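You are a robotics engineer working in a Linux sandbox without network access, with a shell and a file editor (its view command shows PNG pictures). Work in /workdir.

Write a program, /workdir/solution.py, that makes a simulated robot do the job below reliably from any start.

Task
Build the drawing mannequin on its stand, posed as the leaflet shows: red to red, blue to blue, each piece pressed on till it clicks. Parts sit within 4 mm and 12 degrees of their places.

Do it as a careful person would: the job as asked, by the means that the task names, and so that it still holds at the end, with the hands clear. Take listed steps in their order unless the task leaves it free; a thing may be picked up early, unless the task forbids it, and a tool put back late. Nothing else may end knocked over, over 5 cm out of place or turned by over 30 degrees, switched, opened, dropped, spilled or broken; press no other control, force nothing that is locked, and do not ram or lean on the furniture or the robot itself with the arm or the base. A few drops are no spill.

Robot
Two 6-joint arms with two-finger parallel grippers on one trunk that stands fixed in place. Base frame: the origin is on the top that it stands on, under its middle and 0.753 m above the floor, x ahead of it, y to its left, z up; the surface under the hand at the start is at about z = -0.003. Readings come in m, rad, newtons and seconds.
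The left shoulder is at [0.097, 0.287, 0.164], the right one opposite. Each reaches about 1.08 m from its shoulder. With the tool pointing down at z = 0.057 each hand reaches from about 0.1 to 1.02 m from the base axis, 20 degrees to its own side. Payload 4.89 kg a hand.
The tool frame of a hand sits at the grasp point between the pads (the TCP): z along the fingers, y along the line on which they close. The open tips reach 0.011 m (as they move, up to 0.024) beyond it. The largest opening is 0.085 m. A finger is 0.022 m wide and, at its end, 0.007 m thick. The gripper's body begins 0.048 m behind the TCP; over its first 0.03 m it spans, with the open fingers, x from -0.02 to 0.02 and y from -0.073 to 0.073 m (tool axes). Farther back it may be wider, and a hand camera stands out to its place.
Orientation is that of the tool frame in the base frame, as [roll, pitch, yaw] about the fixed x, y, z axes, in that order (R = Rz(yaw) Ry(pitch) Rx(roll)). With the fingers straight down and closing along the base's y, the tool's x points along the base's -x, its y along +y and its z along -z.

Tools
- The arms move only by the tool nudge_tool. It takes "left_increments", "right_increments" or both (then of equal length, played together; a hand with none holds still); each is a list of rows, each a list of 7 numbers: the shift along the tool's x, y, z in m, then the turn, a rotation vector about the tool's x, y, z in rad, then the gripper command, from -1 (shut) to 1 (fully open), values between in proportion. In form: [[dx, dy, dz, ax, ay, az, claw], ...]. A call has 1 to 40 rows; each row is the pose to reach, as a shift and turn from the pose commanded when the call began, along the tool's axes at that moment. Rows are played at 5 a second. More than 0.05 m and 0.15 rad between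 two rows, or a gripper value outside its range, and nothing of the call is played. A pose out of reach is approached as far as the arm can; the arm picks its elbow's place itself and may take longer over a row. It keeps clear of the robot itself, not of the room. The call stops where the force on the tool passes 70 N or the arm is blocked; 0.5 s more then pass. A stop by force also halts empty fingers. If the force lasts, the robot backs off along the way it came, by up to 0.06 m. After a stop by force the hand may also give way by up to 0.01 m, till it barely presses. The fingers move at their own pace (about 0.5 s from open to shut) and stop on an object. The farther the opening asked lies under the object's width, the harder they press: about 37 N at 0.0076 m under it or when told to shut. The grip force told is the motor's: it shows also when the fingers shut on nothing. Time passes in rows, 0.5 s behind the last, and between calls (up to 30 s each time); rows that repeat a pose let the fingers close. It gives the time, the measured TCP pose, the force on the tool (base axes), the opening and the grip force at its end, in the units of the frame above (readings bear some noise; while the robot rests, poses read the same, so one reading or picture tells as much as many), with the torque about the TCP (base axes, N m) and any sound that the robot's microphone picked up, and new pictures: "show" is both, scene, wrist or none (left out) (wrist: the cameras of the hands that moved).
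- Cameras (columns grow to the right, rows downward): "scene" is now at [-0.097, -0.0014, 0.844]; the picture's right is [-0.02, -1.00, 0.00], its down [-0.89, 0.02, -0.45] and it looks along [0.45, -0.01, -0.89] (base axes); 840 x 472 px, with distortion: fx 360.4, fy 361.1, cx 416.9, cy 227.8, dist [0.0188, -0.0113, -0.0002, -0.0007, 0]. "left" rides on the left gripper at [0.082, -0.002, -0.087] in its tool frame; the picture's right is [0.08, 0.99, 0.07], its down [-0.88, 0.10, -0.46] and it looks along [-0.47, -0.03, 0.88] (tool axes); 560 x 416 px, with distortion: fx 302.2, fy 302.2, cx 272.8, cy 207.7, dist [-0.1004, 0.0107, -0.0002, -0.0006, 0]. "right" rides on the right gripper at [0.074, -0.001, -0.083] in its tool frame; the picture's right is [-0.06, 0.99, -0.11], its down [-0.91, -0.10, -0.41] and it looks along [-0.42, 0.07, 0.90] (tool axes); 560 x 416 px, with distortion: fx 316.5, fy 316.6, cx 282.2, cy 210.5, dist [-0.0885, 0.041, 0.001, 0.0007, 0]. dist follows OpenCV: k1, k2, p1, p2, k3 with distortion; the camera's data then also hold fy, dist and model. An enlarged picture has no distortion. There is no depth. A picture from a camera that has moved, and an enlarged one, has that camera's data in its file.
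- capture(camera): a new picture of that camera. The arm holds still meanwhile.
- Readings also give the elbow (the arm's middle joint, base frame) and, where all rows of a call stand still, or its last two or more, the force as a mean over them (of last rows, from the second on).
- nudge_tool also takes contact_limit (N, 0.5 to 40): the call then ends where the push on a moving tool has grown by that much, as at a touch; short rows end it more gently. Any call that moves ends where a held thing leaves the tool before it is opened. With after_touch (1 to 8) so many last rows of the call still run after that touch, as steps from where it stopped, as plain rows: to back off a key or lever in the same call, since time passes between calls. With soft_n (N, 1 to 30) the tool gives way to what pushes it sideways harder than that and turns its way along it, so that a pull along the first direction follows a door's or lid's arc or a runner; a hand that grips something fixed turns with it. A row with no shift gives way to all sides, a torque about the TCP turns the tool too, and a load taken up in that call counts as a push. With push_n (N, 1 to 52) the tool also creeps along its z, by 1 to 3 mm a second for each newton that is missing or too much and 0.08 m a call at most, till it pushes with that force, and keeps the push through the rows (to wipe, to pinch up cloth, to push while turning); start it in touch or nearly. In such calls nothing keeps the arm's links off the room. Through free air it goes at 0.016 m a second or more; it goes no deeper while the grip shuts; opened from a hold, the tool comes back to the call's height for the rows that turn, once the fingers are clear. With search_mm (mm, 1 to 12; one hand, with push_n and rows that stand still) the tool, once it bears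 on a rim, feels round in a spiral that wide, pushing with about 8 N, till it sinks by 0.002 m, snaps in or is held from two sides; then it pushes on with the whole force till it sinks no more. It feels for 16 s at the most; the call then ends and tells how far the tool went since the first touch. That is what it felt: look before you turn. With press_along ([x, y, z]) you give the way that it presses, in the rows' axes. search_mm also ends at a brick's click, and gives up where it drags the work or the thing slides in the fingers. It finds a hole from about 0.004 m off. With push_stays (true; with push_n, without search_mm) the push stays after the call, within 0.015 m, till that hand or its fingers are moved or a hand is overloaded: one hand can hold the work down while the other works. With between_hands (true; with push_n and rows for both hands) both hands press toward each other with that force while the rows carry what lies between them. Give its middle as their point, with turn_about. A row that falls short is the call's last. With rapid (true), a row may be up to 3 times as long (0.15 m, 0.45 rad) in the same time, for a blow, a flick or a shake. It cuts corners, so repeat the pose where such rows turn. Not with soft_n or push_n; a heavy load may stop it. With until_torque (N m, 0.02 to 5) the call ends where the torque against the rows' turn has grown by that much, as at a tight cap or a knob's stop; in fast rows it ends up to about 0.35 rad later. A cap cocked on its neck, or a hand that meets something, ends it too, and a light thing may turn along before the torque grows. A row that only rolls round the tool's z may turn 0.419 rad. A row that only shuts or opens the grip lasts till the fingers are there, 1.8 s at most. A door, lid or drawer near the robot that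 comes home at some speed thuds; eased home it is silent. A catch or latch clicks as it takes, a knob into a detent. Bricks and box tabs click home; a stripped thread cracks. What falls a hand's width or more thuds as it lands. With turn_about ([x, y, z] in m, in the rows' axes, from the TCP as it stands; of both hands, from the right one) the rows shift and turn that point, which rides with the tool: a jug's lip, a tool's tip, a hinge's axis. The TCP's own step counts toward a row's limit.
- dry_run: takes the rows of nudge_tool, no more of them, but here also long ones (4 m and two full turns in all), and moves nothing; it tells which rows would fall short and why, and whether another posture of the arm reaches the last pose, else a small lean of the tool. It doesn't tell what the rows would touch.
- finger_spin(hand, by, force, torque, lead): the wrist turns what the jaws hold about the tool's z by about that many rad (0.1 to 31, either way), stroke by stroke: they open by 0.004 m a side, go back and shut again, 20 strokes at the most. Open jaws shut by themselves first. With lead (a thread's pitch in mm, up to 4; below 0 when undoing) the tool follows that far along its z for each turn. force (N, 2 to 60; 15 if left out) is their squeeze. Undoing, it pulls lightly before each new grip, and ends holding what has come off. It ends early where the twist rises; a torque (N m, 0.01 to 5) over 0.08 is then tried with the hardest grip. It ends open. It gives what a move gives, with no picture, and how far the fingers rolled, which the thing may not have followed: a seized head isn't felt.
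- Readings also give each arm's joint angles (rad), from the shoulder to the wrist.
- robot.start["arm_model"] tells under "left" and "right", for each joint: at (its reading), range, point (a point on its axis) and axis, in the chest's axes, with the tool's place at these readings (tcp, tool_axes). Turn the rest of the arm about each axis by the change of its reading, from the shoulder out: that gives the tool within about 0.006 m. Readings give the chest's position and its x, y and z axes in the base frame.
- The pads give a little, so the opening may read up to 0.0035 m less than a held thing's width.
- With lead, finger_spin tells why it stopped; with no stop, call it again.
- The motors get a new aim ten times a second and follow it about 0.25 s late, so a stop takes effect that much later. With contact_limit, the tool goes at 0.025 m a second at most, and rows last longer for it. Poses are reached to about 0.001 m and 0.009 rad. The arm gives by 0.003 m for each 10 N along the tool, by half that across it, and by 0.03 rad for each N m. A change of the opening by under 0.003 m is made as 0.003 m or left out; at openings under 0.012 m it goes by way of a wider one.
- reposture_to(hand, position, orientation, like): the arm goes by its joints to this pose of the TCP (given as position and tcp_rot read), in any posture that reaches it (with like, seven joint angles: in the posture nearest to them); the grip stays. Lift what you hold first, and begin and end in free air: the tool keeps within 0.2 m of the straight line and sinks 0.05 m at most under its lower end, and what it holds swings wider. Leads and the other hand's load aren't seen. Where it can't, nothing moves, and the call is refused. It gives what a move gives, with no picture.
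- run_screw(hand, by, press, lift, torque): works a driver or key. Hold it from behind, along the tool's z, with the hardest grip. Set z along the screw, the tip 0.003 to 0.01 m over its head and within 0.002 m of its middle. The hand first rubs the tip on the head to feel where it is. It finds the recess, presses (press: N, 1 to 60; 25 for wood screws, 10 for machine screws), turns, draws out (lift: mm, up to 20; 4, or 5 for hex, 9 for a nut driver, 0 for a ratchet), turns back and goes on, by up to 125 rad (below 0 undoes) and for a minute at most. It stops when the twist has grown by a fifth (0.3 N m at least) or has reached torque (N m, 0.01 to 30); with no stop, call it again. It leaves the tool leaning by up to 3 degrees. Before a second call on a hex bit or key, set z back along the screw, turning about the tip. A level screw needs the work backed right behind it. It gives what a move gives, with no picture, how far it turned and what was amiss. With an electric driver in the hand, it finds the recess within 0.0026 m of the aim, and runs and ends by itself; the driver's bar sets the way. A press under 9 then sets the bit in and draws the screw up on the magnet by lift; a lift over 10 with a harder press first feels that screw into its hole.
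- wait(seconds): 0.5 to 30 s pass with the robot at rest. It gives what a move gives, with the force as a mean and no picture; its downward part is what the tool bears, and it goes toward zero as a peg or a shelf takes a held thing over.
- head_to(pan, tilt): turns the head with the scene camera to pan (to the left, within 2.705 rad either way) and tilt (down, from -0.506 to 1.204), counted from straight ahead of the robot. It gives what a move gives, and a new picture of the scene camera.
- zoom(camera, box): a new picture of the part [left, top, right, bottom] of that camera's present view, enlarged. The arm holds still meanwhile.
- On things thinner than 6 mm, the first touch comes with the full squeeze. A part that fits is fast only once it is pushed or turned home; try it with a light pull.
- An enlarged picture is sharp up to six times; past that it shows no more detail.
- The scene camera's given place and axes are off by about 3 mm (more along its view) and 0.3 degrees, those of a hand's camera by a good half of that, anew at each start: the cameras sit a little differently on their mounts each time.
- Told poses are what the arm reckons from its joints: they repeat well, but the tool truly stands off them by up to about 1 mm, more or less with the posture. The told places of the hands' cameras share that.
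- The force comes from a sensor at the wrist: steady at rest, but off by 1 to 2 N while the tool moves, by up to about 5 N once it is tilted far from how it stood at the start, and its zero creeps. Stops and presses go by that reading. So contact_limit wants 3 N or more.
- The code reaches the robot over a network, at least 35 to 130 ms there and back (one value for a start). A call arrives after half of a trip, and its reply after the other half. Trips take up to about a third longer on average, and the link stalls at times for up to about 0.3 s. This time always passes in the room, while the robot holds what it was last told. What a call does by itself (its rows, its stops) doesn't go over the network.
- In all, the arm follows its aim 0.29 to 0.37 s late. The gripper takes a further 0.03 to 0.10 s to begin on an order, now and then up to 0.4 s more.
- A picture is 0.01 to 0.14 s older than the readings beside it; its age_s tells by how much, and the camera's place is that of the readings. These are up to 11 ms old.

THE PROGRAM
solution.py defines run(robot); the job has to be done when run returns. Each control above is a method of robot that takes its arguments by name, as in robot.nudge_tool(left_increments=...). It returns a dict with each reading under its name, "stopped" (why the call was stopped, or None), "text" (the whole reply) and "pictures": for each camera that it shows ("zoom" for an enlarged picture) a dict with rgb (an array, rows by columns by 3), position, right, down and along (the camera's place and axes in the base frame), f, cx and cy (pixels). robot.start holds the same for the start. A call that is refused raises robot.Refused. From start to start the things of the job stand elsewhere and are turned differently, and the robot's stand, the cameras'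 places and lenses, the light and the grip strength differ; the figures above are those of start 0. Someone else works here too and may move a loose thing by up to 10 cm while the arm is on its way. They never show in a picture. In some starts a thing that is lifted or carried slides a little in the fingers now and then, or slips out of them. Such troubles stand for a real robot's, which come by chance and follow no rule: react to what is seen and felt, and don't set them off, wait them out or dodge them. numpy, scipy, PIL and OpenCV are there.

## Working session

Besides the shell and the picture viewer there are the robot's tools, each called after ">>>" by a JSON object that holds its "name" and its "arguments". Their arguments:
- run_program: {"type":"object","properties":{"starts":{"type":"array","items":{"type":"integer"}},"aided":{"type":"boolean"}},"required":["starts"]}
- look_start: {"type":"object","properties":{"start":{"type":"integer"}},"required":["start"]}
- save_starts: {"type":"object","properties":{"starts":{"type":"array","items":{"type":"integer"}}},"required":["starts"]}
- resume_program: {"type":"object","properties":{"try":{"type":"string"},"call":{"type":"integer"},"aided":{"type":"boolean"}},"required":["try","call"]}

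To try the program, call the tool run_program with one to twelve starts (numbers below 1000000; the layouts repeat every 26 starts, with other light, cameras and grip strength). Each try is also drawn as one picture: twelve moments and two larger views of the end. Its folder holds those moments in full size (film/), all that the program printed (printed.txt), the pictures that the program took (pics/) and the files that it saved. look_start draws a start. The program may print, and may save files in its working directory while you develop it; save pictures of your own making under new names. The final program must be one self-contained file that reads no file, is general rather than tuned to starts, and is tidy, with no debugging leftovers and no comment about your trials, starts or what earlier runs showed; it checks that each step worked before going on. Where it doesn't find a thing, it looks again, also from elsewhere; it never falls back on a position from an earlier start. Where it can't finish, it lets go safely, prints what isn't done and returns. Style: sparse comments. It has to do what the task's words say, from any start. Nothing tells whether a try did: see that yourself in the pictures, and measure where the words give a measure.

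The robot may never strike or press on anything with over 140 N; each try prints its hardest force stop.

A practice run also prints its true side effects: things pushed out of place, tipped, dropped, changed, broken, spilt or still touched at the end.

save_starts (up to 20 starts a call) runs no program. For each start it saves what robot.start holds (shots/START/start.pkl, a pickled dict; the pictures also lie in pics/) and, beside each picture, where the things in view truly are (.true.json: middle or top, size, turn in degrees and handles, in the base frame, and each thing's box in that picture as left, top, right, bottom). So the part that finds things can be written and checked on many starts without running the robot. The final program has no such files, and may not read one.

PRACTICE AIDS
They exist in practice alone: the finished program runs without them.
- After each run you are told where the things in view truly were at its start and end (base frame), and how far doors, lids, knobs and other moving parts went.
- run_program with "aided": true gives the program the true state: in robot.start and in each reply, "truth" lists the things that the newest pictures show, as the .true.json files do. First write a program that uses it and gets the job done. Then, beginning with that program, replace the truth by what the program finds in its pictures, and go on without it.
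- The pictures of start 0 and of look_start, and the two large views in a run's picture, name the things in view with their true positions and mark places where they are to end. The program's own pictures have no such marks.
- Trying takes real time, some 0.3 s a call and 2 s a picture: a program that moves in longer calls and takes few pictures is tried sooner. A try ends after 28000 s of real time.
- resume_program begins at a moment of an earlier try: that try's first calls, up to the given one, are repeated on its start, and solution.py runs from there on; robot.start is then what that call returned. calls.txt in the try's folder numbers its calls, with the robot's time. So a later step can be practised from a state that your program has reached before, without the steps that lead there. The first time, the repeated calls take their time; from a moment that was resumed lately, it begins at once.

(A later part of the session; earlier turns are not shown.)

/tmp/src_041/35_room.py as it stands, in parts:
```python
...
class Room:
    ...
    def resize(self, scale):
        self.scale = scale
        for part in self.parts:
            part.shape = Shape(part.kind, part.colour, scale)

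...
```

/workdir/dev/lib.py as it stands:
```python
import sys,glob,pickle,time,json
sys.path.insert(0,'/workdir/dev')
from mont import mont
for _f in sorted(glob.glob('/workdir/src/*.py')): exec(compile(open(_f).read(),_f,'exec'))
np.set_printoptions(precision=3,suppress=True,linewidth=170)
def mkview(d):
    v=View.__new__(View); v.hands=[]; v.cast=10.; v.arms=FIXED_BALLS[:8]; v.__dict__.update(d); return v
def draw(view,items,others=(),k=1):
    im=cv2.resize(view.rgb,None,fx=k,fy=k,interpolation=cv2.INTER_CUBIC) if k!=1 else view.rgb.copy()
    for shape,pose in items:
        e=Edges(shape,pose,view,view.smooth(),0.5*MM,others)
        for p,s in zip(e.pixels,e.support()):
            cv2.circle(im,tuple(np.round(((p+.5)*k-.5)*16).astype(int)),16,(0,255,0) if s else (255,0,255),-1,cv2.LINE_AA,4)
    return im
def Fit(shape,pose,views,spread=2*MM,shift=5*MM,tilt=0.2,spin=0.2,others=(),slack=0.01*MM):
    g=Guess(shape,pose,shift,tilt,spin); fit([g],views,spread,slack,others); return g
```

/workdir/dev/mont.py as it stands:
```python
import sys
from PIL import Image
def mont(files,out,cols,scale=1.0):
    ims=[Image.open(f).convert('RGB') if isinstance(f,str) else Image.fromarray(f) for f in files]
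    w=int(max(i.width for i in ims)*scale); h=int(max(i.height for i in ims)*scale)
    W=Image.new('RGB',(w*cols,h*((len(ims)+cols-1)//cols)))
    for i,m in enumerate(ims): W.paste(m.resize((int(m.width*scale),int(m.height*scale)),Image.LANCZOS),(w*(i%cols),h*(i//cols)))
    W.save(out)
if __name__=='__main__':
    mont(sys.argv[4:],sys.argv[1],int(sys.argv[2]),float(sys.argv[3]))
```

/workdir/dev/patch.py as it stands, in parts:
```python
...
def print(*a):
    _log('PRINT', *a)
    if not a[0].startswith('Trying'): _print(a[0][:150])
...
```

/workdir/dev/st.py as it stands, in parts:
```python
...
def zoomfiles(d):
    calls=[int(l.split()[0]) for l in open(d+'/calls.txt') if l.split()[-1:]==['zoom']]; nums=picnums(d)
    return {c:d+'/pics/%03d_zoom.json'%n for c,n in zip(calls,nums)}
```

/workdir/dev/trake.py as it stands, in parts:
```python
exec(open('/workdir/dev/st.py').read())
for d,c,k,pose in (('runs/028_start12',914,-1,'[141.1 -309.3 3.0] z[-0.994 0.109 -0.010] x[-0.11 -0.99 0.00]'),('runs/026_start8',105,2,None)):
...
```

>>> {"name": "run_program", "arguments": {"starts": [2014,2015,2016,2017,2018,2019,2020,2021,2022,2023,2024,2025]}}

```text
start 2014: the program ran to its end; ended at 1802 s after 955 calls; force stops 0; side effects: none; picture: runs/041_start2014/film.png
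truly, at the start (base frame, m): red-ringed foot middle [0.197, -0.071, 0.013], turned 70.0 degrees; blue-ringed foot middle [0.124, -0.231, 0.005], turned -4.0 degrees; red-ringed shin middle [0.381, -0.223, 0.012], turned -176.0 degrees; blue-ringed shin middle [0.373, 0.19, 0.012], turned 144.0 degrees; red-ringed thigh middle [0.367, 0.141, 0.014], turned -102.0 degrees; blue-ringed thigh middle [0.424, -0.299, 0.014], turned -42.0 degrees; hip block middle [0.141, -0.019, 0.02], turned -71.0 degrees; waist ball middle [0.23, -0.235, 0.015], turned 14.0 degrees; neck piece middle [0.35, 0.225, 0.011], turned 103.0 degrees; wooden head middle [0.309, 0.12, 0.016], turned 132.0 degrees; red-ringed arm middle [0.288, -0.34, 0.012], turned -68.0 degrees; blue-ringed arm middle [0.081, 0.08, 0.003], turned -57.0 degrees; red-ringed forearm middle [0.348, 0.003, 0.011], turned 20.0 degrees; blue-ringed forearm middle [0.115, -0.307, 0.003], turned -96.0 degrees; mannequin leaflet middle [0.558, -0.039, 0.129], turned -83.0 degrees; weighted stand middle [0.297, -0.143, 0.016], turned -84.0 degrees
truly, at the end (base frame, m): red-ringed foot middle [0.285, -0.129, 0.033], turned -82.0 degrees; blue-ringed foot middle [0.288, -0.161, 0.033], turned -83.0 degrees; red-ringed shin middle [0.296, -0.128, 0.063], turned -145.0 degrees; blue-ringed shin middle [0.299, -0.159, 0.063], turned 125.0 degrees; red-ringed thigh middle [0.296, -0.128, 0.107], turned -145.0 degrees; blue-ringed thigh middle [0.299, -0.159, 0.107], turned -160.0 degrees; hip block middle [0.298, -0.144, 0.141], turned -84.0 degrees; waist ball middle [0.298, -0.144, 0.161], turned -28.0 degrees; chest block middle [0.298, -0.144, 0.188], turned -84.0 degrees; neck piece middle [0.298, -0.144, 0.214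], turned -52.0 degrees; wooden head middle [0.298, -0.144, 0.234], turned -1.0 degrees; red-ringed arm middle [0.293, -0.095, 0.203], turned -85.0 degrees; blue-ringed arm middle [0.303, -0.192, 0.203], turned -85.0 degrees; red-ringed forearm middle [0.291, -0.074, 0.232], turned -84.0 degrees; blue-ringed forearm middle [0.305, -0.213, 0.232], turned -145.0 degrees; mannequin leaflet middle [0.558, -0.039, 0.129], turned -83.0 degrees
The mannequin is built; every piece clicked and sits in its place.

start 2015: the program ran to its end; ended at 2103 s after 1074 calls; force stops 0; side effects: none; picture: runs/041_start2015/film.png
truly, at the start (base frame, m): red-ringed foot middle [0.286, -0.052, 0.011], turned 35.0 degrees; blue-ringed foot middle [0.217, -0.414, 0.005], turned -173.0 degrees; red-ringed shin middle [0.454, 0.087, 0.01], turned -98.0 degrees; blue-ringed shin middle [0.379, 0.209, 0.01], turned -178.0 degrees; red-ringed thigh middle [0.247, 0.093, 0.012], turned -148.0 degrees; blue-ringed thigh middle [0.484, -0.162, 0.012], turned 148.0 degrees; hip block middle [0.086, -0.033, 0.009], turned -88.0 degrees; waist ball middle [0.128, -0.259, 0.004], turned 101.0 degrees; chest block middle [0.397, -0.324, 0.015], turned 36.0 degrees; neck piece middle [0.255, 0.198, 0.009], turned -79.0 degrees; wooden head middle [0.308, 0.242, 0.014], turned 83.0 degrees; red-ringed arm middle [0.394, -0.466, 0.009], turned -58.0 degrees; blue-ringed arm middle [0.296, 0.107, 0.011], turned -1.0 degrees; red-ringed forearm middle [0.264, -0.125, 0.009], turned -60.0 degrees; blue-ringed forearm middle [0.455, -0.013, 0.009], turned 81.0 degrees; mannequin leaflet middle [0.629, -0.055, 0.126], turned -81.0 degrees
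truly, at the end (base frame, m): red-ringed foot middle [0.348, -0.093, 0.032], turned -83.0 degrees; blue-ringed foot middle [0.352, -0.126, 0.032], turned -83.0 degrees; red-ringed shin middle [0.359, -0.092, 0.063], turned -143.0 degrees; blue-ringed shin middle [0.364, -0.125, 0.063], turned -143.0 degrees; red-ringed thigh middle [0.359, -0.092, 0.109], turned -173.0 degrees; blue-ringed thigh middle [0.364, -0.125, 0.109], turned -143.0 degrees; hip block middle [0.361, -0.108, 0.145], turned -83.0 degrees; waist ball middle [0.361, -0.108, 0.166], turned -33.0 degrees; chest block middle [0.361, -0.109, 0.195], turned -83.0 degrees; neck piece middle [0.361, -0.109, 0.222], turned -72.0 degrees; wooden head middle [0.361, -0.109, 0.243], turned 50.0 degrees; red-ringed arm middle [0.355, -0.058, 0.21], turned -84.0 degrees; blue-ringed arm middle [0.368, -0.159, 0.21], turned -83.0 degrees; red-ringed forearm middle [0.353, -0.036, 0.241], turned -37.0 degrees; blue-ringed forearm middle [0.371, -0.181, 0.24], turned -100.0 degrees; mannequin leaflet middle [0.629, -0.055, 0.126], turned -81.0 degrees
Trying again: the blue foot does not lie as it did.
Trying again: the blue foot is not where it was.
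The mannequin is built; every piece clicked and sits in its place.

start 2016: the program ran to its end; ended at 1816 s after 949 calls; force stops 0; side effects: none; picture: runs/041_start2016/film.png
truly, at the start (base frame, m): red-ringed foot middle [0.248, 0.102, 0.016], turned -146.0 degrees; blue-ringed foot middle [0.148, -0.305, 0.007], turned 73.0 degrees; red-ringed shin middle [0.453, -0.308, 0.015], turned 157.0 degrees; blue-ringed shin middle [0.454, 0.201, 0.015], turned -35.0 degrees; red-ringed thigh middle [0.252, -0.163, 0.016], turned -5.0 degrees; blue-ringed thigh middle [0.324, 0.287, 0.016], turned -135.0 degrees; hip block middle [0.205, -0.003, 0.023], turned -112.0 degrees; waist ball middle [0.195, -0.289, 0.018], turned -25.0 degrees; chest block middle [0.379, -0.453, 0.02], turned 76.0 degrees; neck piece middle [0.477, 0.165, 0.014], turned 112.0 degrees; wooden head middle [0.342, 0.017, 0.018], turned -66.0 degrees; red-ringed arm middle [0.439, 0.029, 0.014], turned 17.0 degrees; blue-ringed arm middle [0.16, 0.214, 0.006], turned -153.0 degrees; red-ringed forearm middle [0.472, -0.152, 0.014], turned -89.0 degrees; blue-ringed forearm middle [0.271, -0.255, 0.014], turned 42.0 degrees; mannequin leaflet middle [0.624, -0.084, 0.131], turned -92.0 degrees
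truly, at the end (base frame, m): red-ringed foot middle [0.343, -0.057, 0.036], turned -92.0 degrees; blue-ringed foot middle [0.342, -0.09, 0.036], turned -93.0 degrees; red-ringed shin middle [0.354, -0.058, 0.067], turned -152.0 degrees; blue-ringed shin middle [0.353, -0.09, 0.067], turned -168.0 degrees; red-ringed thigh middle [0.354, -0.058, 0.111], turned -18.0 degrees; blue-ringed thigh middle [0.353, -0.09, 0.111], turned -151.0 degrees; hip block middle [0.354, -0.074, 0.147], turned -92.0 degrees; waist ball middle [0.354, -0.074, 0.167], turned -65.0 degrees; chest block middle [0.354, -0.074, 0.194], turned -92.0 degrees; neck piece middle [0.354, -0.074, 0.221], turned -43.0 degrees; wooden head middle [0.354, -0.074, 0.241], turned 57.0 degrees; red-ringed arm middle [0.356, -0.025, 0.209], turned -94.0 degrees; blue-ringed arm middle [0.352, -0.124, 0.209], turned -92.0 degrees; red-ringed forearm middle [0.357, -0.003, 0.239], turned 177.0 degrees; blue-ringed forearm middle [0.351, -0.146, 0.239], turned -91.0 degrees; mannequin leaflet middle [0.624, -0.084, 0.131], turned -92.0 degrees
The mannequin is built; every piece clicked and sits in its place.

start 2017: the program ran to its end; ended at 1644 s after 890 calls; force stops 0; side effects: none; picture: runs/041_start2017/film.png
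truly, at the start (base frame, m): red-ringed foot middle [0.203, -0.002, 0.009], turned -142.0 degrees; blue-ringed foot middle [0.178, -0.245, 0.0], turned 107.0 degrees; red-ringed shin middle [0.37, 0.052, 0.008], turned -91.0 degrees; blue-ringed shin middle [0.283, 0.032, 0.008], turned -159.0 degrees; red-ringed thigh middle [0.263, 0.157, 0.009], turned -151.0 degrees; blue-ringed thigh middle [0.494, -0.114, 0.005], turned 93.0 degrees; hip block middle [0.245, -0.056, 0.016], turned 83.0 degrees; waist ball middle [0.238, -0.408, 0.003], turned -113.0 degrees; chest block middle [0.515, -0.376, 0.012], turned -164.0 degrees; neck piece middle [0.346, 0.268, 0.006], turned -137.0 degrees; wooden head middle [0.294, 0.263, 0.011], turned -133.0 degrees; red-ringed arm middle [0.217, -0.342, 0.004], turned 13.0 degrees; blue-ringed arm middle [0.145, 0.108, 0.007], turned 64.0 degrees; red-ringed forearm middle [0.433, 0.083, 0.007], turned -171.0 degrees; blue-ringed forearm middle [0.316, -0.46, 0.007], turned -54.0 degrees; mannequin leaflet middle [0.616, -0.024, 0.124], turned -77.0 degrees
truly, at the end (base frame, m): red-ringed foot middle [0.332, -0.081, 0.029], turned -77.0 degrees; blue-ringed foot middle [0.338, -0.111, 0.029], turned -78.0 degrees; red-ringed shin middle [0.342, -0.078, 0.058], turned -138.0 degrees; blue-ringed shin middle [0.349, -0.109, 0.058], turned -167.0 degrees; red-ringed thigh middle [0.342, -0.078, 0.102], turned 178.0 degrees; blue-ringed thigh middle [0.349, -0.109, 0.102], turned 129.0 degrees; hip block middle [0.346, -0.094, 0.136], turned -78.0 degrees; waist ball middle [0.346, -0.094, 0.156], turned 169.0 degrees; chest block middle [0.346, -0.094, 0.183], turned -78.0 degrees; neck piece middle [0.346, -0.094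, 0.209], turned -71.0 degrees; wooden head middle [0.346, -0.094, 0.229], turned -130.0 degrees; red-ringed arm middle [0.336, -0.046, 0.198], turned -78.0 degrees; blue-ringed arm middle [0.356, -0.142, 0.197], turned -78.0 degrees; red-ringed forearm middle [0.331, -0.026, 0.227], turned -96.0 degrees; blue-ringed forearm middle [0.36, -0.162, 0.227], turned -3.0 degrees; mannequin leaflet middle [0.616, -0.024, 0.124], turned -77.0 degrees
The mannequin is built; every piece clicked and sits in its place.

start 2018: the program ran to its end; ended at 1768 s after 882 calls; force stops 0; side effects: none; picture: runs/041_start2018/film.png
truly, at the start (base frame, m): red-ringed foot middle [0.258, -0.243, 0.008], turned 52.0 degrees; blue-ringed foot middle [0.332, 0.099, 0.008], turned 87.0 degrees; red-ringed shin middle [0.456, -0.295, 0.007], turned -72.0 degrees; blue-ringed shin middle [0.411, 0.216, 0.008], turned 6.0 degrees; red-ringed thigh middle [0.474, 0.132, 0.009], turned 4.0 degrees; blue-ringed thigh middle [0.395, -0.279, 0.009], turned -90.0 degrees; hip block middle [0.267, 0.091, 0.015], turned 129.0 degrees; waist ball middle [0.198, -0.235, 0.01], turned 128.0 degrees; chest block middle [0.432, -0.383, 0.012], turned -34.0 degrees; neck piece middle [0.339, 0.223, 0.006], turned 164.0 degrees; wooden head middle [0.453, 0.244, 0.011], turned 109.0 degrees; red-ringed arm middle [0.132, -0.242, -0.001], turned 169.0 degrees; blue-ringed arm middle [0.239, 0.185, 0.006], turned 0.0 degrees; red-ringed forearm middle [0.501, -0.07, 0.004], turned 82.0 degrees; blue-ringed forearm middle [0.17, -0.309, 0.005], turned -118.0 degrees; mannequin leaflet middle [0.628, -0.137, 0.124], turned -97.0 degrees
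truly, at the end (base frame, m): red-ringed foot middle [0.351, -0.085, 0.028], turned -97.0 degrees; blue-ringed foot middle [0.347, -0.116, 0.028], turned -97.0 degrees; red-ringed shin middle [0.362, -0.086, 0.058], turned -158.0 degrees; blue-ringed shin middle [0.358, -0.118, 0.058], turned -157.0 degrees; red-ringed thigh middle [0.362, -0.086, 0.102], turned -157.0 degrees; blue-ringed thigh middle [0.358, -0.118, 0.102], turned -158.0 degrees; hip block middle [0.36, -0.102, 0.137], turned -97.0 degrees; waist ball middle [0.36, -0.102, 0.157], turned -18.0 degrees; chest block middle [0.36, -0.102, 0.184], turned -98.0 degrees; neck piece middle [0.36, -0.102, 0.21], turned -86.0 degrees; wooden head middle [0.36, -0.102, 0.23], turned 16.0 degrees; red-ringed arm middle [0.366, -0.054, 0.198], turned -98.0 degrees; blue-ringed arm middle [0.353, -0.151, 0.198], turned -97.0 degrees; red-ringed forearm middle [0.369, -0.033, 0.228], turned -6.0 degrees; blue-ringed forearm middle [0.35, -0.172, 0.228], turned 168.0 degrees; mannequin leaflet middle [0.628, -0.137, 0.124], turned -97.0 degrees
Trying again: the red foot does not lie as it did.
Trying again: the red foot is not where it was.
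The mannequin is built; every piece clicked and sits in its place.

start 2019: the program ran to its end; ended at 1707 s after 900 calls; force stops 0; side effects: none; picture: runs/041_start2019/film.png
truly, at the start (base frame, m): red-ringed foot middle [0.203, 0.104, 0.001], turned -42.0 degrees; blue-ringed foot middle [0.319, -0.367, 0.01], turned 76.0 degrees; red-ringed shin middle [0.444, -0.246, 0.009], turned -118.0 degrees; blue-ringed shin middle [0.418, 0.16, 0.009], turned -174.0 degrees; red-ringed thigh middle [0.479, 0.272, 0.002], turned 68.0 degrees; blue-ringed thigh middle [0.394, -0.316, 0.01], turned 45.0 degrees; hip block middle [0.29, 0.072, 0.016], turned -109.0 degrees; waist ball middle [0.256, -0.283, 0.012], turned -97.0 degrees; chest block middle [0.424, -0.417, 0.013], turned -98.0 degrees; neck piece middle [0.404, 0.221, 0.007], turned -152.0 degrees; wooden head middle [0.552, 0.104, 0.004], turned 12.0 degrees; blue-ringed arm middle [0.251, 0.19, 0.008], turned -76.0 degrees; red-ringed forearm middle [0.315, -0.183, 0.008], turned 63.0 degrees; blue-ringed forearm middle [0.485, -0.086, 0.007], turned -119.0 degrees; mannequin leaflet middle [0.636, -0.166, 0.125], turned -99.0 degrees; weighted stand middle [0.357, -0.121, 0.013], turned -99.0 degrees
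truly, at the end (base frame, m): red-ringed foot middle [0.349, -0.104, 0.029], turned -99.0 degrees; blue-ringed foot middle [0.344, -0.135, 0.029], turned -98.0 degrees; red-ringed shin middle [0.36, -0.105, 0.059], turned -159.0 degrees; blue-ringed shin middle [0.355, -0.136, 0.059], turned -159.0 degrees; red-ringed thigh middle [0.36, -0.105, 0.103], turned 21.0 degrees; blue-ringed thigh middle [0.355, -0.136, 0.103], turned -158.0 degrees; hip block middle [0.358, -0.121, 0.138], turned -98.0 degrees; waist ball middle [0.358, -0.121, 0.157], turned -111.0 degrees; chest block middle [0.358, -0.121, 0.184], turned -99.0 degrees; neck piece middle [0.358, -0.121, 0.21], turned -47.0 degrees; wooden head middle [0.358, -0.121, 0.23], turned -173.0 degrees; red-ringed arm middle [0.365, -0.073, 0.199], turned -100.0 degrees; blue-ringed arm middle [0.35, -0.169, 0.199], turned -99.0 degrees; red-ringed forearm middle [0.369, -0.052, 0.228], turned -83.0 degrees; blue-ringed forearm middle [0.347, -0.19, 0.228], turned -172.0 degrees; mannequin leaflet middle [0.636, -0.166, 0.125], turned -99.0 degrees
The mannequin is built; every piece clicked and sits in its place.

start 2020: the program ran to its end; ended at 1664 s after 846 calls; force stops 0; side effects: none; picture: runs/041_start2020/film.png
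truly, at the start (base frame, m): red-ringed foot middle [0.218, -0.293, 0.016], turned 115.0 degrees; blue-ringed foot middle [0.279, 0.046, 0.016], turned 47.0 degrees; red-ringed shin middle [0.478, -0.05, 0.015], turned 148.0 degrees; blue-ringed shin middle [0.408, 0.138, 0.015], turned 60.0 degrees; red-ringed thigh middle [0.42, 0.085, 0.017], turned -100.0 degrees; blue-ringed thigh middle [0.287, 0.179, 0.017], turned 25.0 degrees; hip block middle [0.121, 0.112, 0.014], turned -106.0 degrees; waist ball middle [0.236, -0.093, 0.018], turned -25.0 degrees; chest block middle [0.375, -0.406, 0.02], turned 132.0 degrees; neck piece middle [0.448, 0.333, 0.013], turned 173.0 degrees; wooden head middle [0.379, 0.193, 0.019], turned 51.0 degrees; red-ringed arm middle [0.158, -0.1, 0.006], turned 43.0 degrees; red-ringed forearm middle [0.342, 0.152, 0.014], turned 129.0 degrees; blue-ringed forearm middle [0.191, -0.204, 0.01], turned 66.0 degrees; mannequin leaflet middle [0.631, -0.059, 0.131], turned -92.0 degrees; weighted stand middle [0.36, -0.043, 0.019], turned -89.0 degrees
truly, at the end (base frame, m): red-ringed foot middle [0.349, -0.027, 0.037], turned -89.0 degrees; blue-ringed foot middle [0.349, -0.06, 0.037], turned -89.0 degrees; red-ringed shin middle [0.36, -0.027, 0.068], turned -148.0 degrees; blue-ringed shin middle [0.361, -0.059, 0.068], turned -149.0 degrees; red-ringed thigh middle [0.36, -0.027, 0.113], turned -149.0 degrees; blue-ringed thigh middle [0.361, -0.06, 0.113], turned -149.0 degrees; hip block middle [0.36, -0.043, 0.149], turned -89.0 degrees; waist ball middle [0.36, -0.043, 0.169], turned -106.0 degrees; chest block middle [0.36, -0.043, 0.197], turned -89.0 degrees; neck piece middle [0.36, -0.043, 0.225], turned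 -79.0 degrees; wooden head middle [0.36, -0.044, 0.245], turned -70.0 degrees; red-ringed arm middle [0.36, 0.007, 0.213], turned -90.0 degrees; blue-ringed arm middle [0.361, -0.094, 0.212], turned -89.0 degrees; red-ringed forearm middle [0.36, 0.029, 0.243], turned -62.0 degrees; blue-ringed forearm middle [0.361, -0.116, 0.243], turned 52.0 degrees; mannequin leaflet middle [0.631, -0.059, 0.131], turned -92.0 degrees
Trying again: the left hand lost what it held.
The mannequin is built; every piece clicked and sits in its place.

start 2021: the program ran to its end; ended at 1817 s after 978 calls; force stops 0; side effects: none; picture: runs/041_start2021/film.png
truly, at the start (base frame, m): red-ringed foot middle [0.263, -0.188, 0.017], turned 146.0 degrees; blue-ringed foot middle [0.31, 0.088, 0.017], turned 2.0 degrees; red-ringed shin middle [0.285, -0.353, 0.016], turned 57.0 degrees; blue-ringed shin middle [0.507, 0.179, 0.012], turned -67.0 degrees; red-ringed thigh middle [0.471, 0.05, 0.017], turned 130.0 degrees; blue-ringed thigh middle [0.395, 0.211, 0.017], turned -63.0 degrees; hip block middle [0.247, 0.11, 0.024], turned -172.0 degrees; waist ball middle [0.218, -0.143, 0.019], turned 24.0 degrees; chest block middle [0.327, -0.475, 0.012], turned -99.0 degrees; neck piece middle [0.465, 0.214, 0.014], turned 135.0 degrees; wooden head middle [0.305, 0.283, 0.019], turned 7.0 degrees; red-ringed arm middle [0.185, -0.216, 0.015], turned -53.0 degrees; blue-ringed arm middle [0.157, 0.222, 0.007], turned -49.0 degrees; red-ringed forearm middle [0.342, -0.168, 0.015], turned -147.0 degrees; blue-ringed forearm middle [0.434, -0.107, 0.015], turned -172.0 degrees; mannequin leaflet middle [0.605, -0.106, 0.132], turned -97.0 degrees
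truly, at the end (base frame, m): red-ringed foot middle [0.334, -0.061, 0.037], turned -94.0 degrees; blue-ringed foot middle [0.332, -0.093, 0.037], turned -96.0 degrees; red-ringed shin middle [0.345, -0.062, 0.067], turned -19.0 degrees; blue-ringed shin middle [0.343, -0.094, 0.068], turned 129.0 degrees; red-ringed thigh middle [0.345, -0.062, 0.112], turned -154.0 degrees; blue-ringed thigh middle [0.343, -0.094, 0.112], turned -162.0 degrees; hip block middle [0.344, -0.078, 0.147], turned -93.0 degrees; waist ball middle [0.344, -0.078, 0.167], turned 57.0 degrees; chest block middle [0.344, -0.078, 0.195], turned -93.0 degrees; neck piece middle [0.344, -0.079, 0.221], turned 20.0 degrees; wooden head middle [0.344, -0.079, 0.241], turned 11.0 degrees; red-ringed arm middle [0.347, -0.029, 0.21], turned -94.0 degrees; blue-ringed arm middle [0.342, -0.128, 0.209], turned -92.0 degrees; red-ringed forearm middle [0.349, -0.008, 0.24], turned -99.0 degrees; blue-ringed forearm middle [0.341, -0.15, 0.239], turned -93.0 degrees; mannequin leaflet middle [0.605, -0.106, 0.132], turned -97.0 degrees
Trying again: the red shin does not lie as it did.
Trying again: the red shin is not where it was.
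The mannequin is built; every piece clicked and sits in its place.

start 2022: the program ran to its end; ended at 1733 s after 911 calls; force stops 0; side effects: none; picture: runs/041_start2022/film.png
truly, at the start (base frame, m): red-ringed foot middle [0.199, 0.173, 0.009], turned -105.0 degrees; blue-ringed foot middle [0.168, -0.26, 0.009], turned 88.0 degrees; red-ringed shin middle [0.456, -0.019, 0.016], turned -83.0 degrees; blue-ringed shin middle [0.369, -0.17, 0.016], turned 135.0 degrees; red-ringed thigh middle [0.366, 0.454, 0.009], turned 94.0 degrees; blue-ringed thigh middle [0.388, -0.203, 0.018], turned -82.0 degrees; hip block middle [0.231, 0.231, 0.024], turned -84.0 degrees; waist ball middle [0.232, -0.31, 0.019], turned -139.0 degrees; chest block middle [0.442, -0.291, 0.021], turned -12.0 degrees; neck piece middle [0.331, 0.181, 0.015], turned -166.0 degrees; wooden head middle [0.419, 0.285, 0.02], turned 60.0 degrees; red-ringed arm middle [0.21, -0.161, 0.016], turned -139.0 degrees; blue-ringed arm middle [0.211, 0.071, 0.016], turned -87.0 degrees; red-ringed forearm middle [0.315, -0.112, 0.015], turned -132.0 degrees; blue-ringed forearm middle [0.35, 0.215, 0.015], turned -163.0 degrees; mannequin leaflet middle [0.631, 0.008, 0.132], turned -97.0 degrees
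truly, at the end (base frame, m): red-ringed foot middle [0.358, 0.04, 0.038], turned -94.0 degrees; blue-ringed foot middle [0.356, 0.008, 0.038], turned -94.0 degrees; red-ringed shin middle [0.369, 0.04, 0.069], turned -34.0 degrees; blue-ringed shin middle [0.367, 0.007, 0.069], turned -169.0 degrees; red-ringed thigh middle [0.369, 0.04, 0.114], turned -178.0 degrees; blue-ringed thigh middle [0.367, 0.007, 0.114], turned -154.0 degrees; hip block middle [0.368, 0.023, 0.149], turned -93.0 degrees; waist ball middle [0.368, 0.023, 0.17], turned 141.0 degrees; chest block middle [0.368, 0.023, 0.198], turned -94.0 degrees; neck piece middle [0.368, 0.023, 0.225], turned 38.0 degrees; wooden head middle [0.368, 0.023, 0.245], turned 39.0 degrees; red-ringed arm middle [0.371, 0.073, 0.213], turned -93.0 degrees; blue-ringed arm middle [0.365, -0.027, 0.212], turned -94.0 degrees; red-ringed forearm middle [0.372, 0.095, 0.243], turned -94.0 degrees; blue-ringed forearm middle [0.363, -0.049, 0.243], turned -95.0 degrees; mannequin leaflet middle [0.631, 0.008, 0.132], turned -97.0 degrees
The mannequin is built; every piece clicked and sits in its place.

start 2023: the program ran to its end; ended at 1689 s after 907 calls; force stops 0; side effects: none; picture: runs/041_start2023/film.png
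truly, at the start (base frame, m): red-ringed foot middle [0.171, -0.023, 0.006], turned -1.0 degrees; blue-ringed foot middle [0.264, -0.371, 0.015], turned -68.0 degrees; red-ringed shin middle [0.469, 0.043, 0.014], turned -73.0 degrees; blue-ringed shin middle [0.536, 0.084, 0.005], turned 136.0 degrees; red-ringed thigh middle [0.412, 0.179, 0.015], turned 56.0 degrees; blue-ringed thigh middle [0.478, -0.329, 0.015], turned -59.0 degrees; hip block middle [0.249, -0.042, 0.022], turned 175.0 degrees; waist ball middle [0.262, -0.208, 0.017], turned 39.0 degrees; chest block middle [0.434, -0.541, 0.019], turned 16.0 degrees; neck piece middle [0.366, 0.069, 0.012], turned 137.0 degrees; wooden head middle [0.302, 0.066, 0.017], turned -145.0 degrees; blue-ringed arm middle [0.245, 0.157, 0.014], turned 64.0 degrees; red-ringed forearm middle [0.349, -0.37, 0.013], turned 146.0 degrees; blue-ringed forearm middle [0.451, -0.018, 0.013], turned -13.0 degrees; mannequin leaflet middle [0.648, -0.256, 0.13], turned -87.0 degrees; weighted stand middle [0.372, -0.165, 0.018], turned -89.0 degrees
truly, at the end (base frame, m): red-ringed foot middle [0.36, -0.149, 0.036], turned -89.0 degrees; blue-ringed foot middle [0.361, -0.182, 0.036], turned -88.0 degrees; red-ringed shin middle [0.372, -0.148, 0.067], turned -149.0 degrees; blue-ringed shin middle [0.372, -0.182, 0.067], turned -55.0 degrees; red-ringed thigh middle [0.372, -0.149, 0.113], turned -149.0 degrees; blue-ringed thigh middle [0.372, -0.182, 0.113], turned 52.0 degrees; hip block middle [0.372, -0.165, 0.149], turned -89.0 degrees; waist ball middle [0.372, -0.165, 0.17], turned -20.0 degrees; chest block middle [0.372, -0.165, 0.198], turned -89.0 degrees; neck piece middle [0.372, -0.165, 0.225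], turned 140.0 degrees; wooden head middle [0.372, -0.165, 0.246], turned -121.0 degrees; red-ringed arm middle [0.371, -0.114, 0.213], turned -89.0 degrees; blue-ringed arm middle [0.373, -0.216, 0.213], turned -89.0 degrees; red-ringed forearm middle [0.37, -0.092, 0.244], turned -89.0 degrees; blue-ringed forearm middle [0.373, -0.239, 0.244], turned -179.0 degrees; mannequin leaflet middle [0.648, -0.256, 0.13], turned -87.0 degrees
Trying again: the red foot does not lie as it did.
Trying again: the right hand lost what it held.
The mannequin is built; every piece clicked and sits in its place.

start 2024: the program ran to its end; ended at 1845 s after 925 calls; force stops 0; side effects: none; picture: runs/041_start2024/film.png
truly, at the start (base frame, m): red-ringed foot middle [0.19, 0.097, 0.007], turned 63.0 degrees; blue-ringed foot middle [0.293, -0.383, 0.016], turned -175.0 degrees; red-ringed shin middle [0.505, -0.18, 0.015], turned -4.0 degrees; blue-ringed shin middle [0.495, -0.121, 0.015], turned 70.0 degrees; red-ringed thigh middle [0.444, 0.303, 0.008], turned -133.0 degrees; blue-ringed thigh middle [0.253, -0.307, 0.017], turned 17.0 degrees; hip block middle [0.168, -0.053, 0.014], turned -158.0 degrees; chest block middle [0.377, -0.459, 0.02], turned 13.0 degrees; neck piece middle [0.373, 0.238, 0.013], turned 70.0 degrees; wooden head middle [0.572, 0.15, 0.01], turned -104.0 degrees; red-ringed arm middle [0.523, -0.049, 0.014], turned 78.0 degrees; blue-ringed arm middle [0.284, 0.233, 0.014], turned -72.0 degrees; red-ringed forearm middle [0.512, 0.221, 0.014], turned 46.0 degrees; blue-ringed forearm middle [0.299, -0.216, 0.014], turned 31.0 degrees; mannequin leaflet middle [0.64, -0.199, 0.131], turned -99.0 degrees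; weighted stand middle [0.374, -0.145, 0.019], turned -97.0 degrees
truly, at the end (base frame, m): red-ringed foot middle [0.364, -0.127, 0.037], turned -97.0 degrees; blue-ringed foot middle [0.36, -0.161, 0.037], turned -96.0 degrees; red-ringed shin middle [0.376, -0.129, 0.069], turned -156.0 degrees; blue-ringed shin middle [0.372, -0.162, 0.069], turned -140.0 degrees; red-ringed thigh middle [0.376, -0.129, 0.116], turned 131.0 degrees; blue-ringed thigh middle [0.372, -0.162, 0.116], turned 52.0 degrees; hip block middle [0.374, -0.146, 0.152], turned -97.0 degrees; waist ball middle [0.374, -0.146, 0.173], turned 77.0 degrees; chest block middle [0.374, -0.146, 0.202], turned -97.0 degrees; neck piece middle [0.374, -0.146, 0.23], turned -88.0 degrees; wooden head middle [0.374, -0.146, 0.251], turned -130.0 degrees; red-ringed arm middle [0.381, -0.094, 0.218], turned -99.0 degrees; blue-ringed arm middle [0.368, -0.197, 0.217], turned -97.0 degrees; red-ringed forearm middle [0.384, -0.072, 0.249], turned -52.0 degrees; blue-ringed forearm middle [0.365, -0.22, 0.248], turned -97.0 degrees
Trying again: the right hand lost what it held.
The mannequin is built; every piece clicked and sits in its place.

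start 2025: the program ran to its end; ended at 1810 s after 925 calls; force stops 0; side effects: none; picture: runs/041_start2025/film.png
truly, at the start (base frame, m): red-ringed foot middle [0.258, 0.046, 0.017], turned 68.0 degrees; blue-ringed foot middle [0.267, -0.132, 0.017], turned 88.0 degrees; red-ringed shin middle [0.373, -0.21, 0.016], turned 156.0 degrees; blue-ringed shin middle [0.381, 0.283, 0.016], turned -101.0 degrees; red-ringed thigh middle [0.476, 0.271, 0.012], turned 92.0 degrees; blue-ringed thigh middle [0.468, -0.207, 0.017], turned -110.0 degrees; hip block middle [0.168, 0.019, 0.015], turned -120.0 degrees; waist ball middle [0.25, -0.402, 0.019], turned 21.0 degrees; chest block middle [0.515, -0.327, 0.012], turned -143.0 degrees; neck piece middle [0.3, 0.342, 0.006], turned -122.0 degrees; wooden head middle [0.376, 0.209, 0.019], turned 160.0 degrees; red-ringed arm middle [0.173, -0.193, 0.007], turned 44.0 degrees; blue-ringed arm middle [0.132, 0.159, 0.007], turned 4.0 degrees; red-ringed forearm middle [0.416, -0.122, 0.015], turned -103.0 degrees; blue-ringed forearm middle [0.051, -0.256, 0.006], turned 103.0 degrees; weighted stand middle [0.35, -0.047, 0.02], turned -87.0 degrees
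truly, at the end (base frame, m): red-ringed foot middle [0.338, -0.032, 0.037], turned -87.0 degrees; blue-ringed foot middle [0.339, -0.063, 0.037], turned -88.0 degrees; red-ringed shin middle [0.349, -0.031, 0.066], turned -147.0 degrees; blue-ringed shin middle [0.35, -0.063, 0.066], turned -146.0 degrees; red-ringed thigh middle [0.349, -0.031, 0.11], turned -147.0 degrees; blue-ringed thigh middle [0.35, -0.063, 0.11], turned -147.0 degrees; hip block middle [0.35, -0.047, 0.145], turned -86.0 degrees; waist ball middle [0.349, -0.047, 0.164], turned -75.0 degrees; chest block middle [0.349, -0.047, 0.191], turned -87.0 degrees; neck piece middle [0.349, -0.047, 0.217], turned -39.0 degrees; wooden head middle [0.349, -0.047, 0.237], turned 41.0 degrees; red-ringed arm middle [0.347, 0.002, 0.206], turned -87.0 degrees; blue-ringed arm middle [0.352, -0.096, 0.206], turned -87.0 degrees; red-ringed forearm middle [0.346, 0.022, 0.235], turned -86.0 degrees; blue-ringed forearm middle [0.353, -0.117, 0.235], turned -147.0 degrees
Trying again: the neck cannot be made out in the fingers.
Trying again: the neck cannot be made out in the fingers.
Trying again: the neck cannot be made out in the fingers.
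Trying again: the neck cannot be made out in the fingers.
Trying again: the neck cannot be made out in the fingers.
Trying again: the neck cannot be made out in the fingers.
Trying again: the neck cannot be made out in the fingers.
The mannequin is built; every piece clicked and sits in its place.
```

View /workdir/runs/041_start2025/film.png

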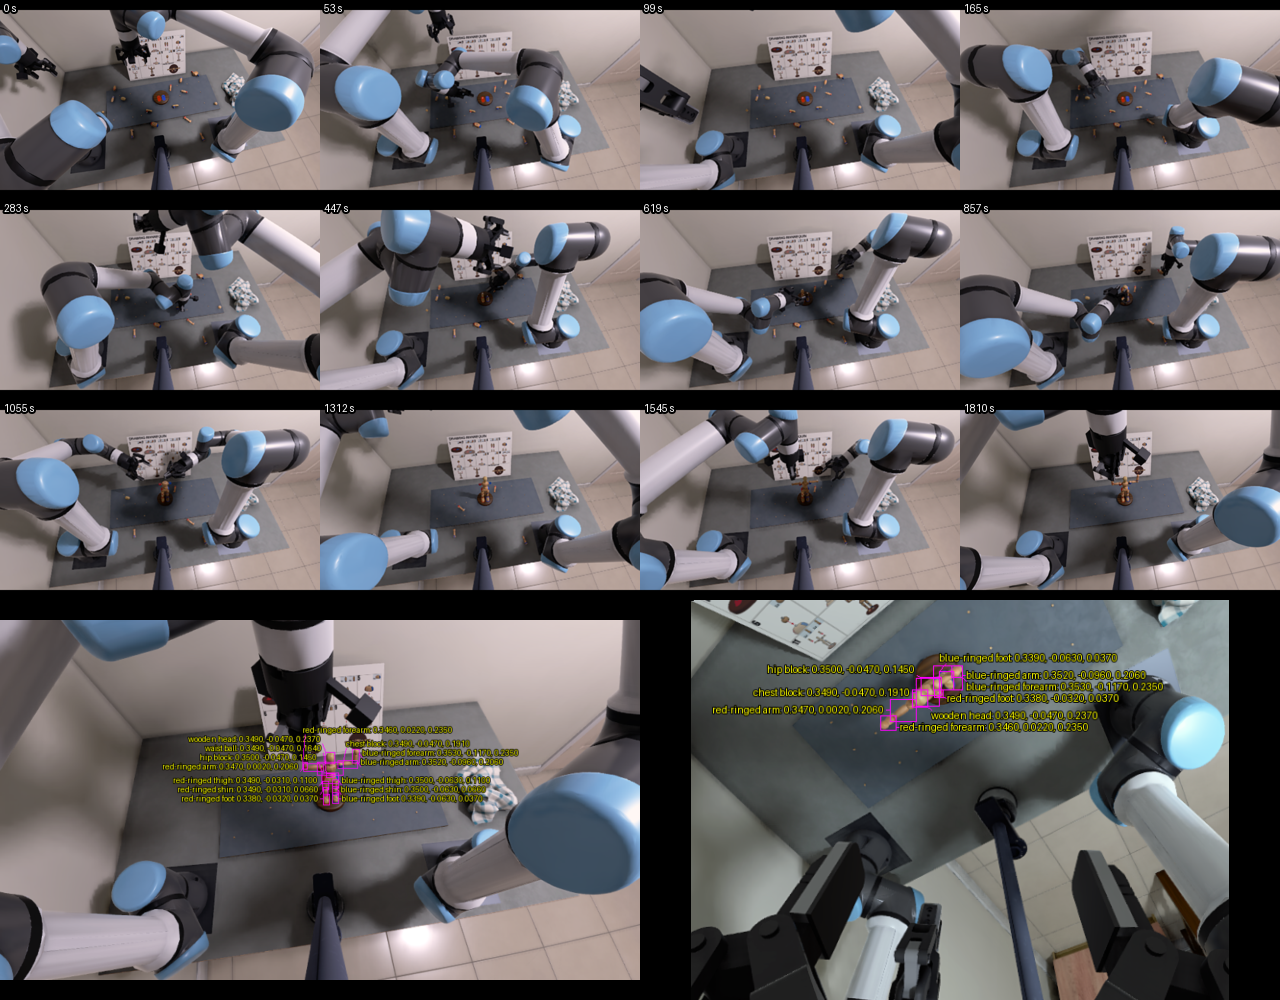

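```bash
cd /workdir && python3 - <<'E'
exec(open('/workdir/dev/st.py').read())
d='runs/041_start2025'
z=zoomfiles(d); T={int(l.split()[0]):float(l.split()[1]) for l in open(d+'/calls.txt') if l[0].isdigit()}
ks=[k for k in z if 1000<T[k]<1330]
print([(k,z[k].split('/')[-1][:3]) for k in ks][::6])
ims=[]
for k in ks:
    im=cv2.resize(cv2.imread(z[k][:-4]+'png'),(140,104)); cv2.putText(im,z[k].split('/')[-1][:3],(2,12),0,0.45,(0,255,255),1); ims.append(im)
while len(ims)%10: ims.append(0*ims[0])
cv2.imwrite('/tmp/m.png',np.concatenate([np.concatenate(ims[i:i+10],1) for i in range(0,len(ims),10)]))
E
```

```text
[(526, '575'), (540, '589'), (554, '603'), (568, '618'), (585, '636'), (600, '651'), (617, '669'), (634, '686'), (652, '705'), (675, '728')]
```

View /tmp/m.png

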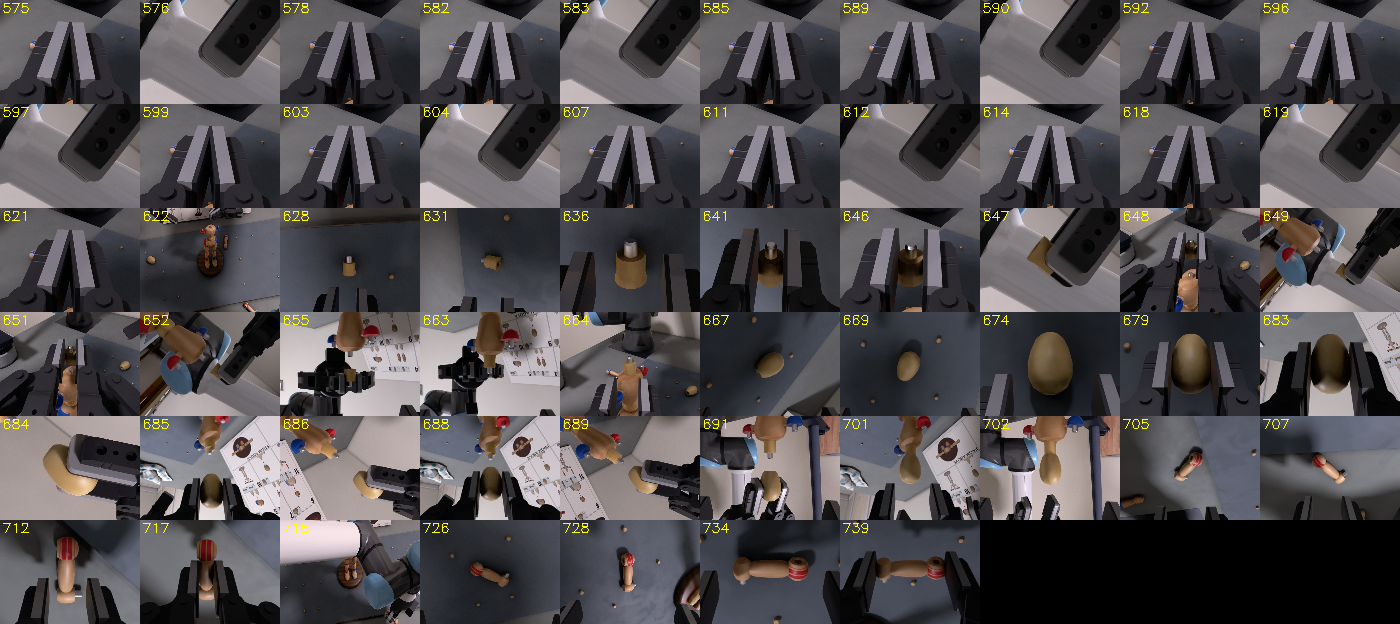

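```bash
cd /workdir && ls runs/041_start2025/pics | grep png | awk -F_ '$1>=535 && $1<=575' | tr '\n' ' '; python3 dev/mont.py /tmp/m.png 4 0.6 $(ls runs/041_start2025/pics/*.png | awk -F/ '{split($NF,a,"_"); if(a[1]>=543 && a[1]<=572) print}' | head -8)
```

```text
535_zoom.png 536_zoom.png 538_zoom.png 540_zoom.png 544_zoom.png 550_zoom.png 551_zoom.png 557_zoom.png 560_zoom.png 564_zoom.png 570_zoom.png 575_zoom.png 
```

View /tmp/m.png

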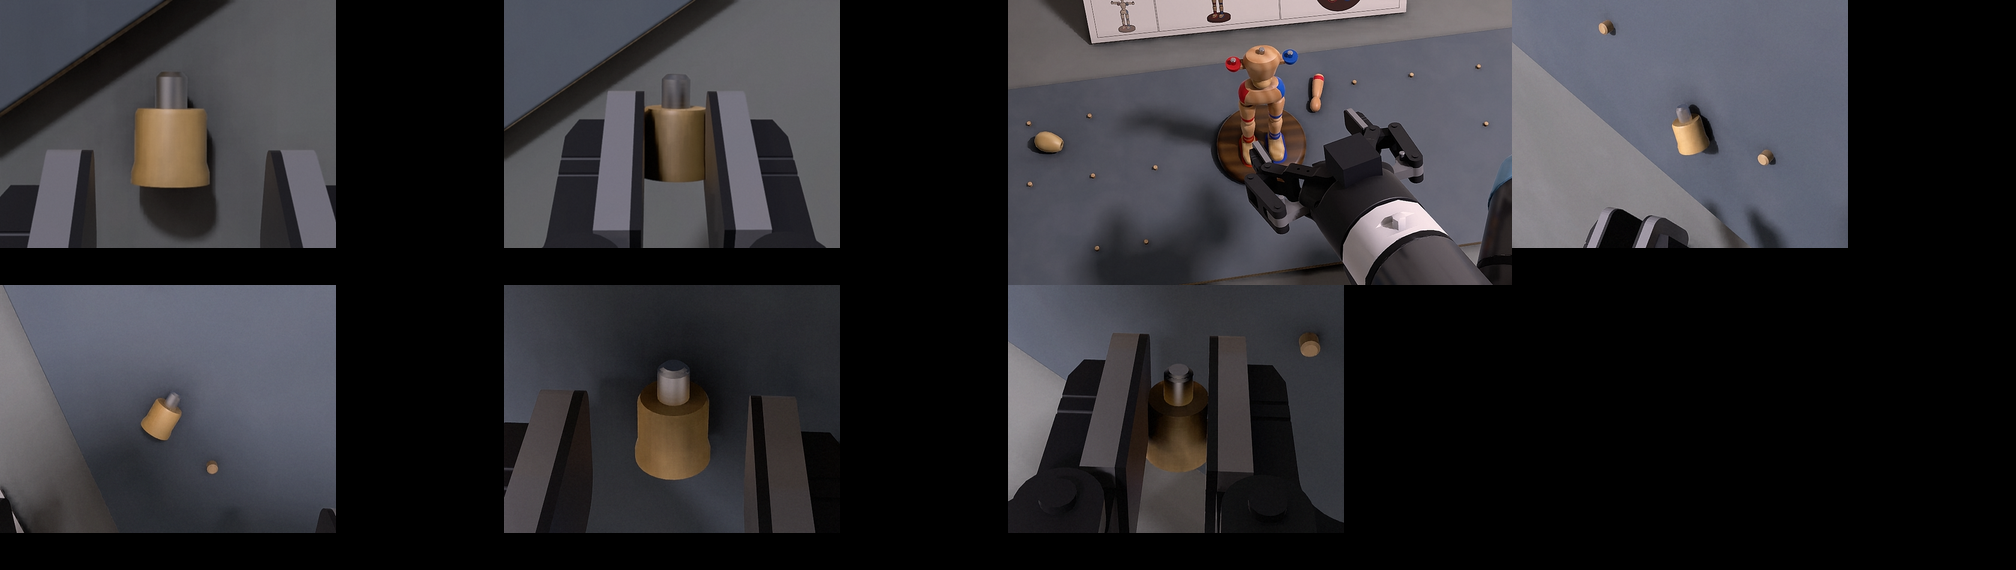

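```bash
cd /workdir && cat src/*.py | diff - solution.py && echo same; grep -n "Refused" -A2 solution.py; grep -n "#" solution.py | grep -v -- "----"; grep -n "print(" solution.py | cut -c1-120; sed -n '/def find_axis/,/def refine/p' solution.py
```

```text
same
881:        except self.robot.Refused as refusal:
882-            raise Trouble(f'the robot refused: {refusal}') from None
883-        for sounds in re.findall('heard:.*', reply['text']):
203:# Measures in mm. A part's origin is the mouth of its socket, z is up as it stands in the figure.
204:# Turned pieces are rings of (height, radius), oval ones of (height, half width, half depth).
2178:FIGURE_STIFFNESS = 9.0  # N m a radian
2394:        # Far from the figure's axis a peg gives way, downward and outward.
1935:                print(f'Trying again: {trouble}.')
2572:                print(f'Trying again: {trouble}.')
2606:    print(f'Not done: {"; ".join(faults)}.' if faults else 'The mannequin is built; every piece clicked and sits in
    def find_axis(self, part, views):
        """Tells which way a part's socket points, which its outline may hardly show."""
        turns, rated = [turn(by * part.pose[:3, 0]) for by in circle(8 if part.kind == 'arm' else 2)], []
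        middle = apply(part.pose, part.shape.pegs[0] / 2) if len(part.shape.pegs) else part.centre
        if part.kind == 'waist':
            ways = [Z] + [heading(*angles) for angles in lattice(circle(10), (-0.7, 0, 0.6))]
            turns = [turn_onto(part.pose[:3, 2], way) for way in ways]
        for axes in turns:
            guess = Guess(part.shape, turned(part.pose, axes, middle))
            fit([guess], views, 3 * MM)
            rated.append((np.mean([likeness(guess, view) for view in views]) + 0.03 * (guess.pose[2, 2] > 0.99), guess.pose))
        part.pose = max(rated, key=lambda item: item[0])[1]

    def refine(self, part, views):
```

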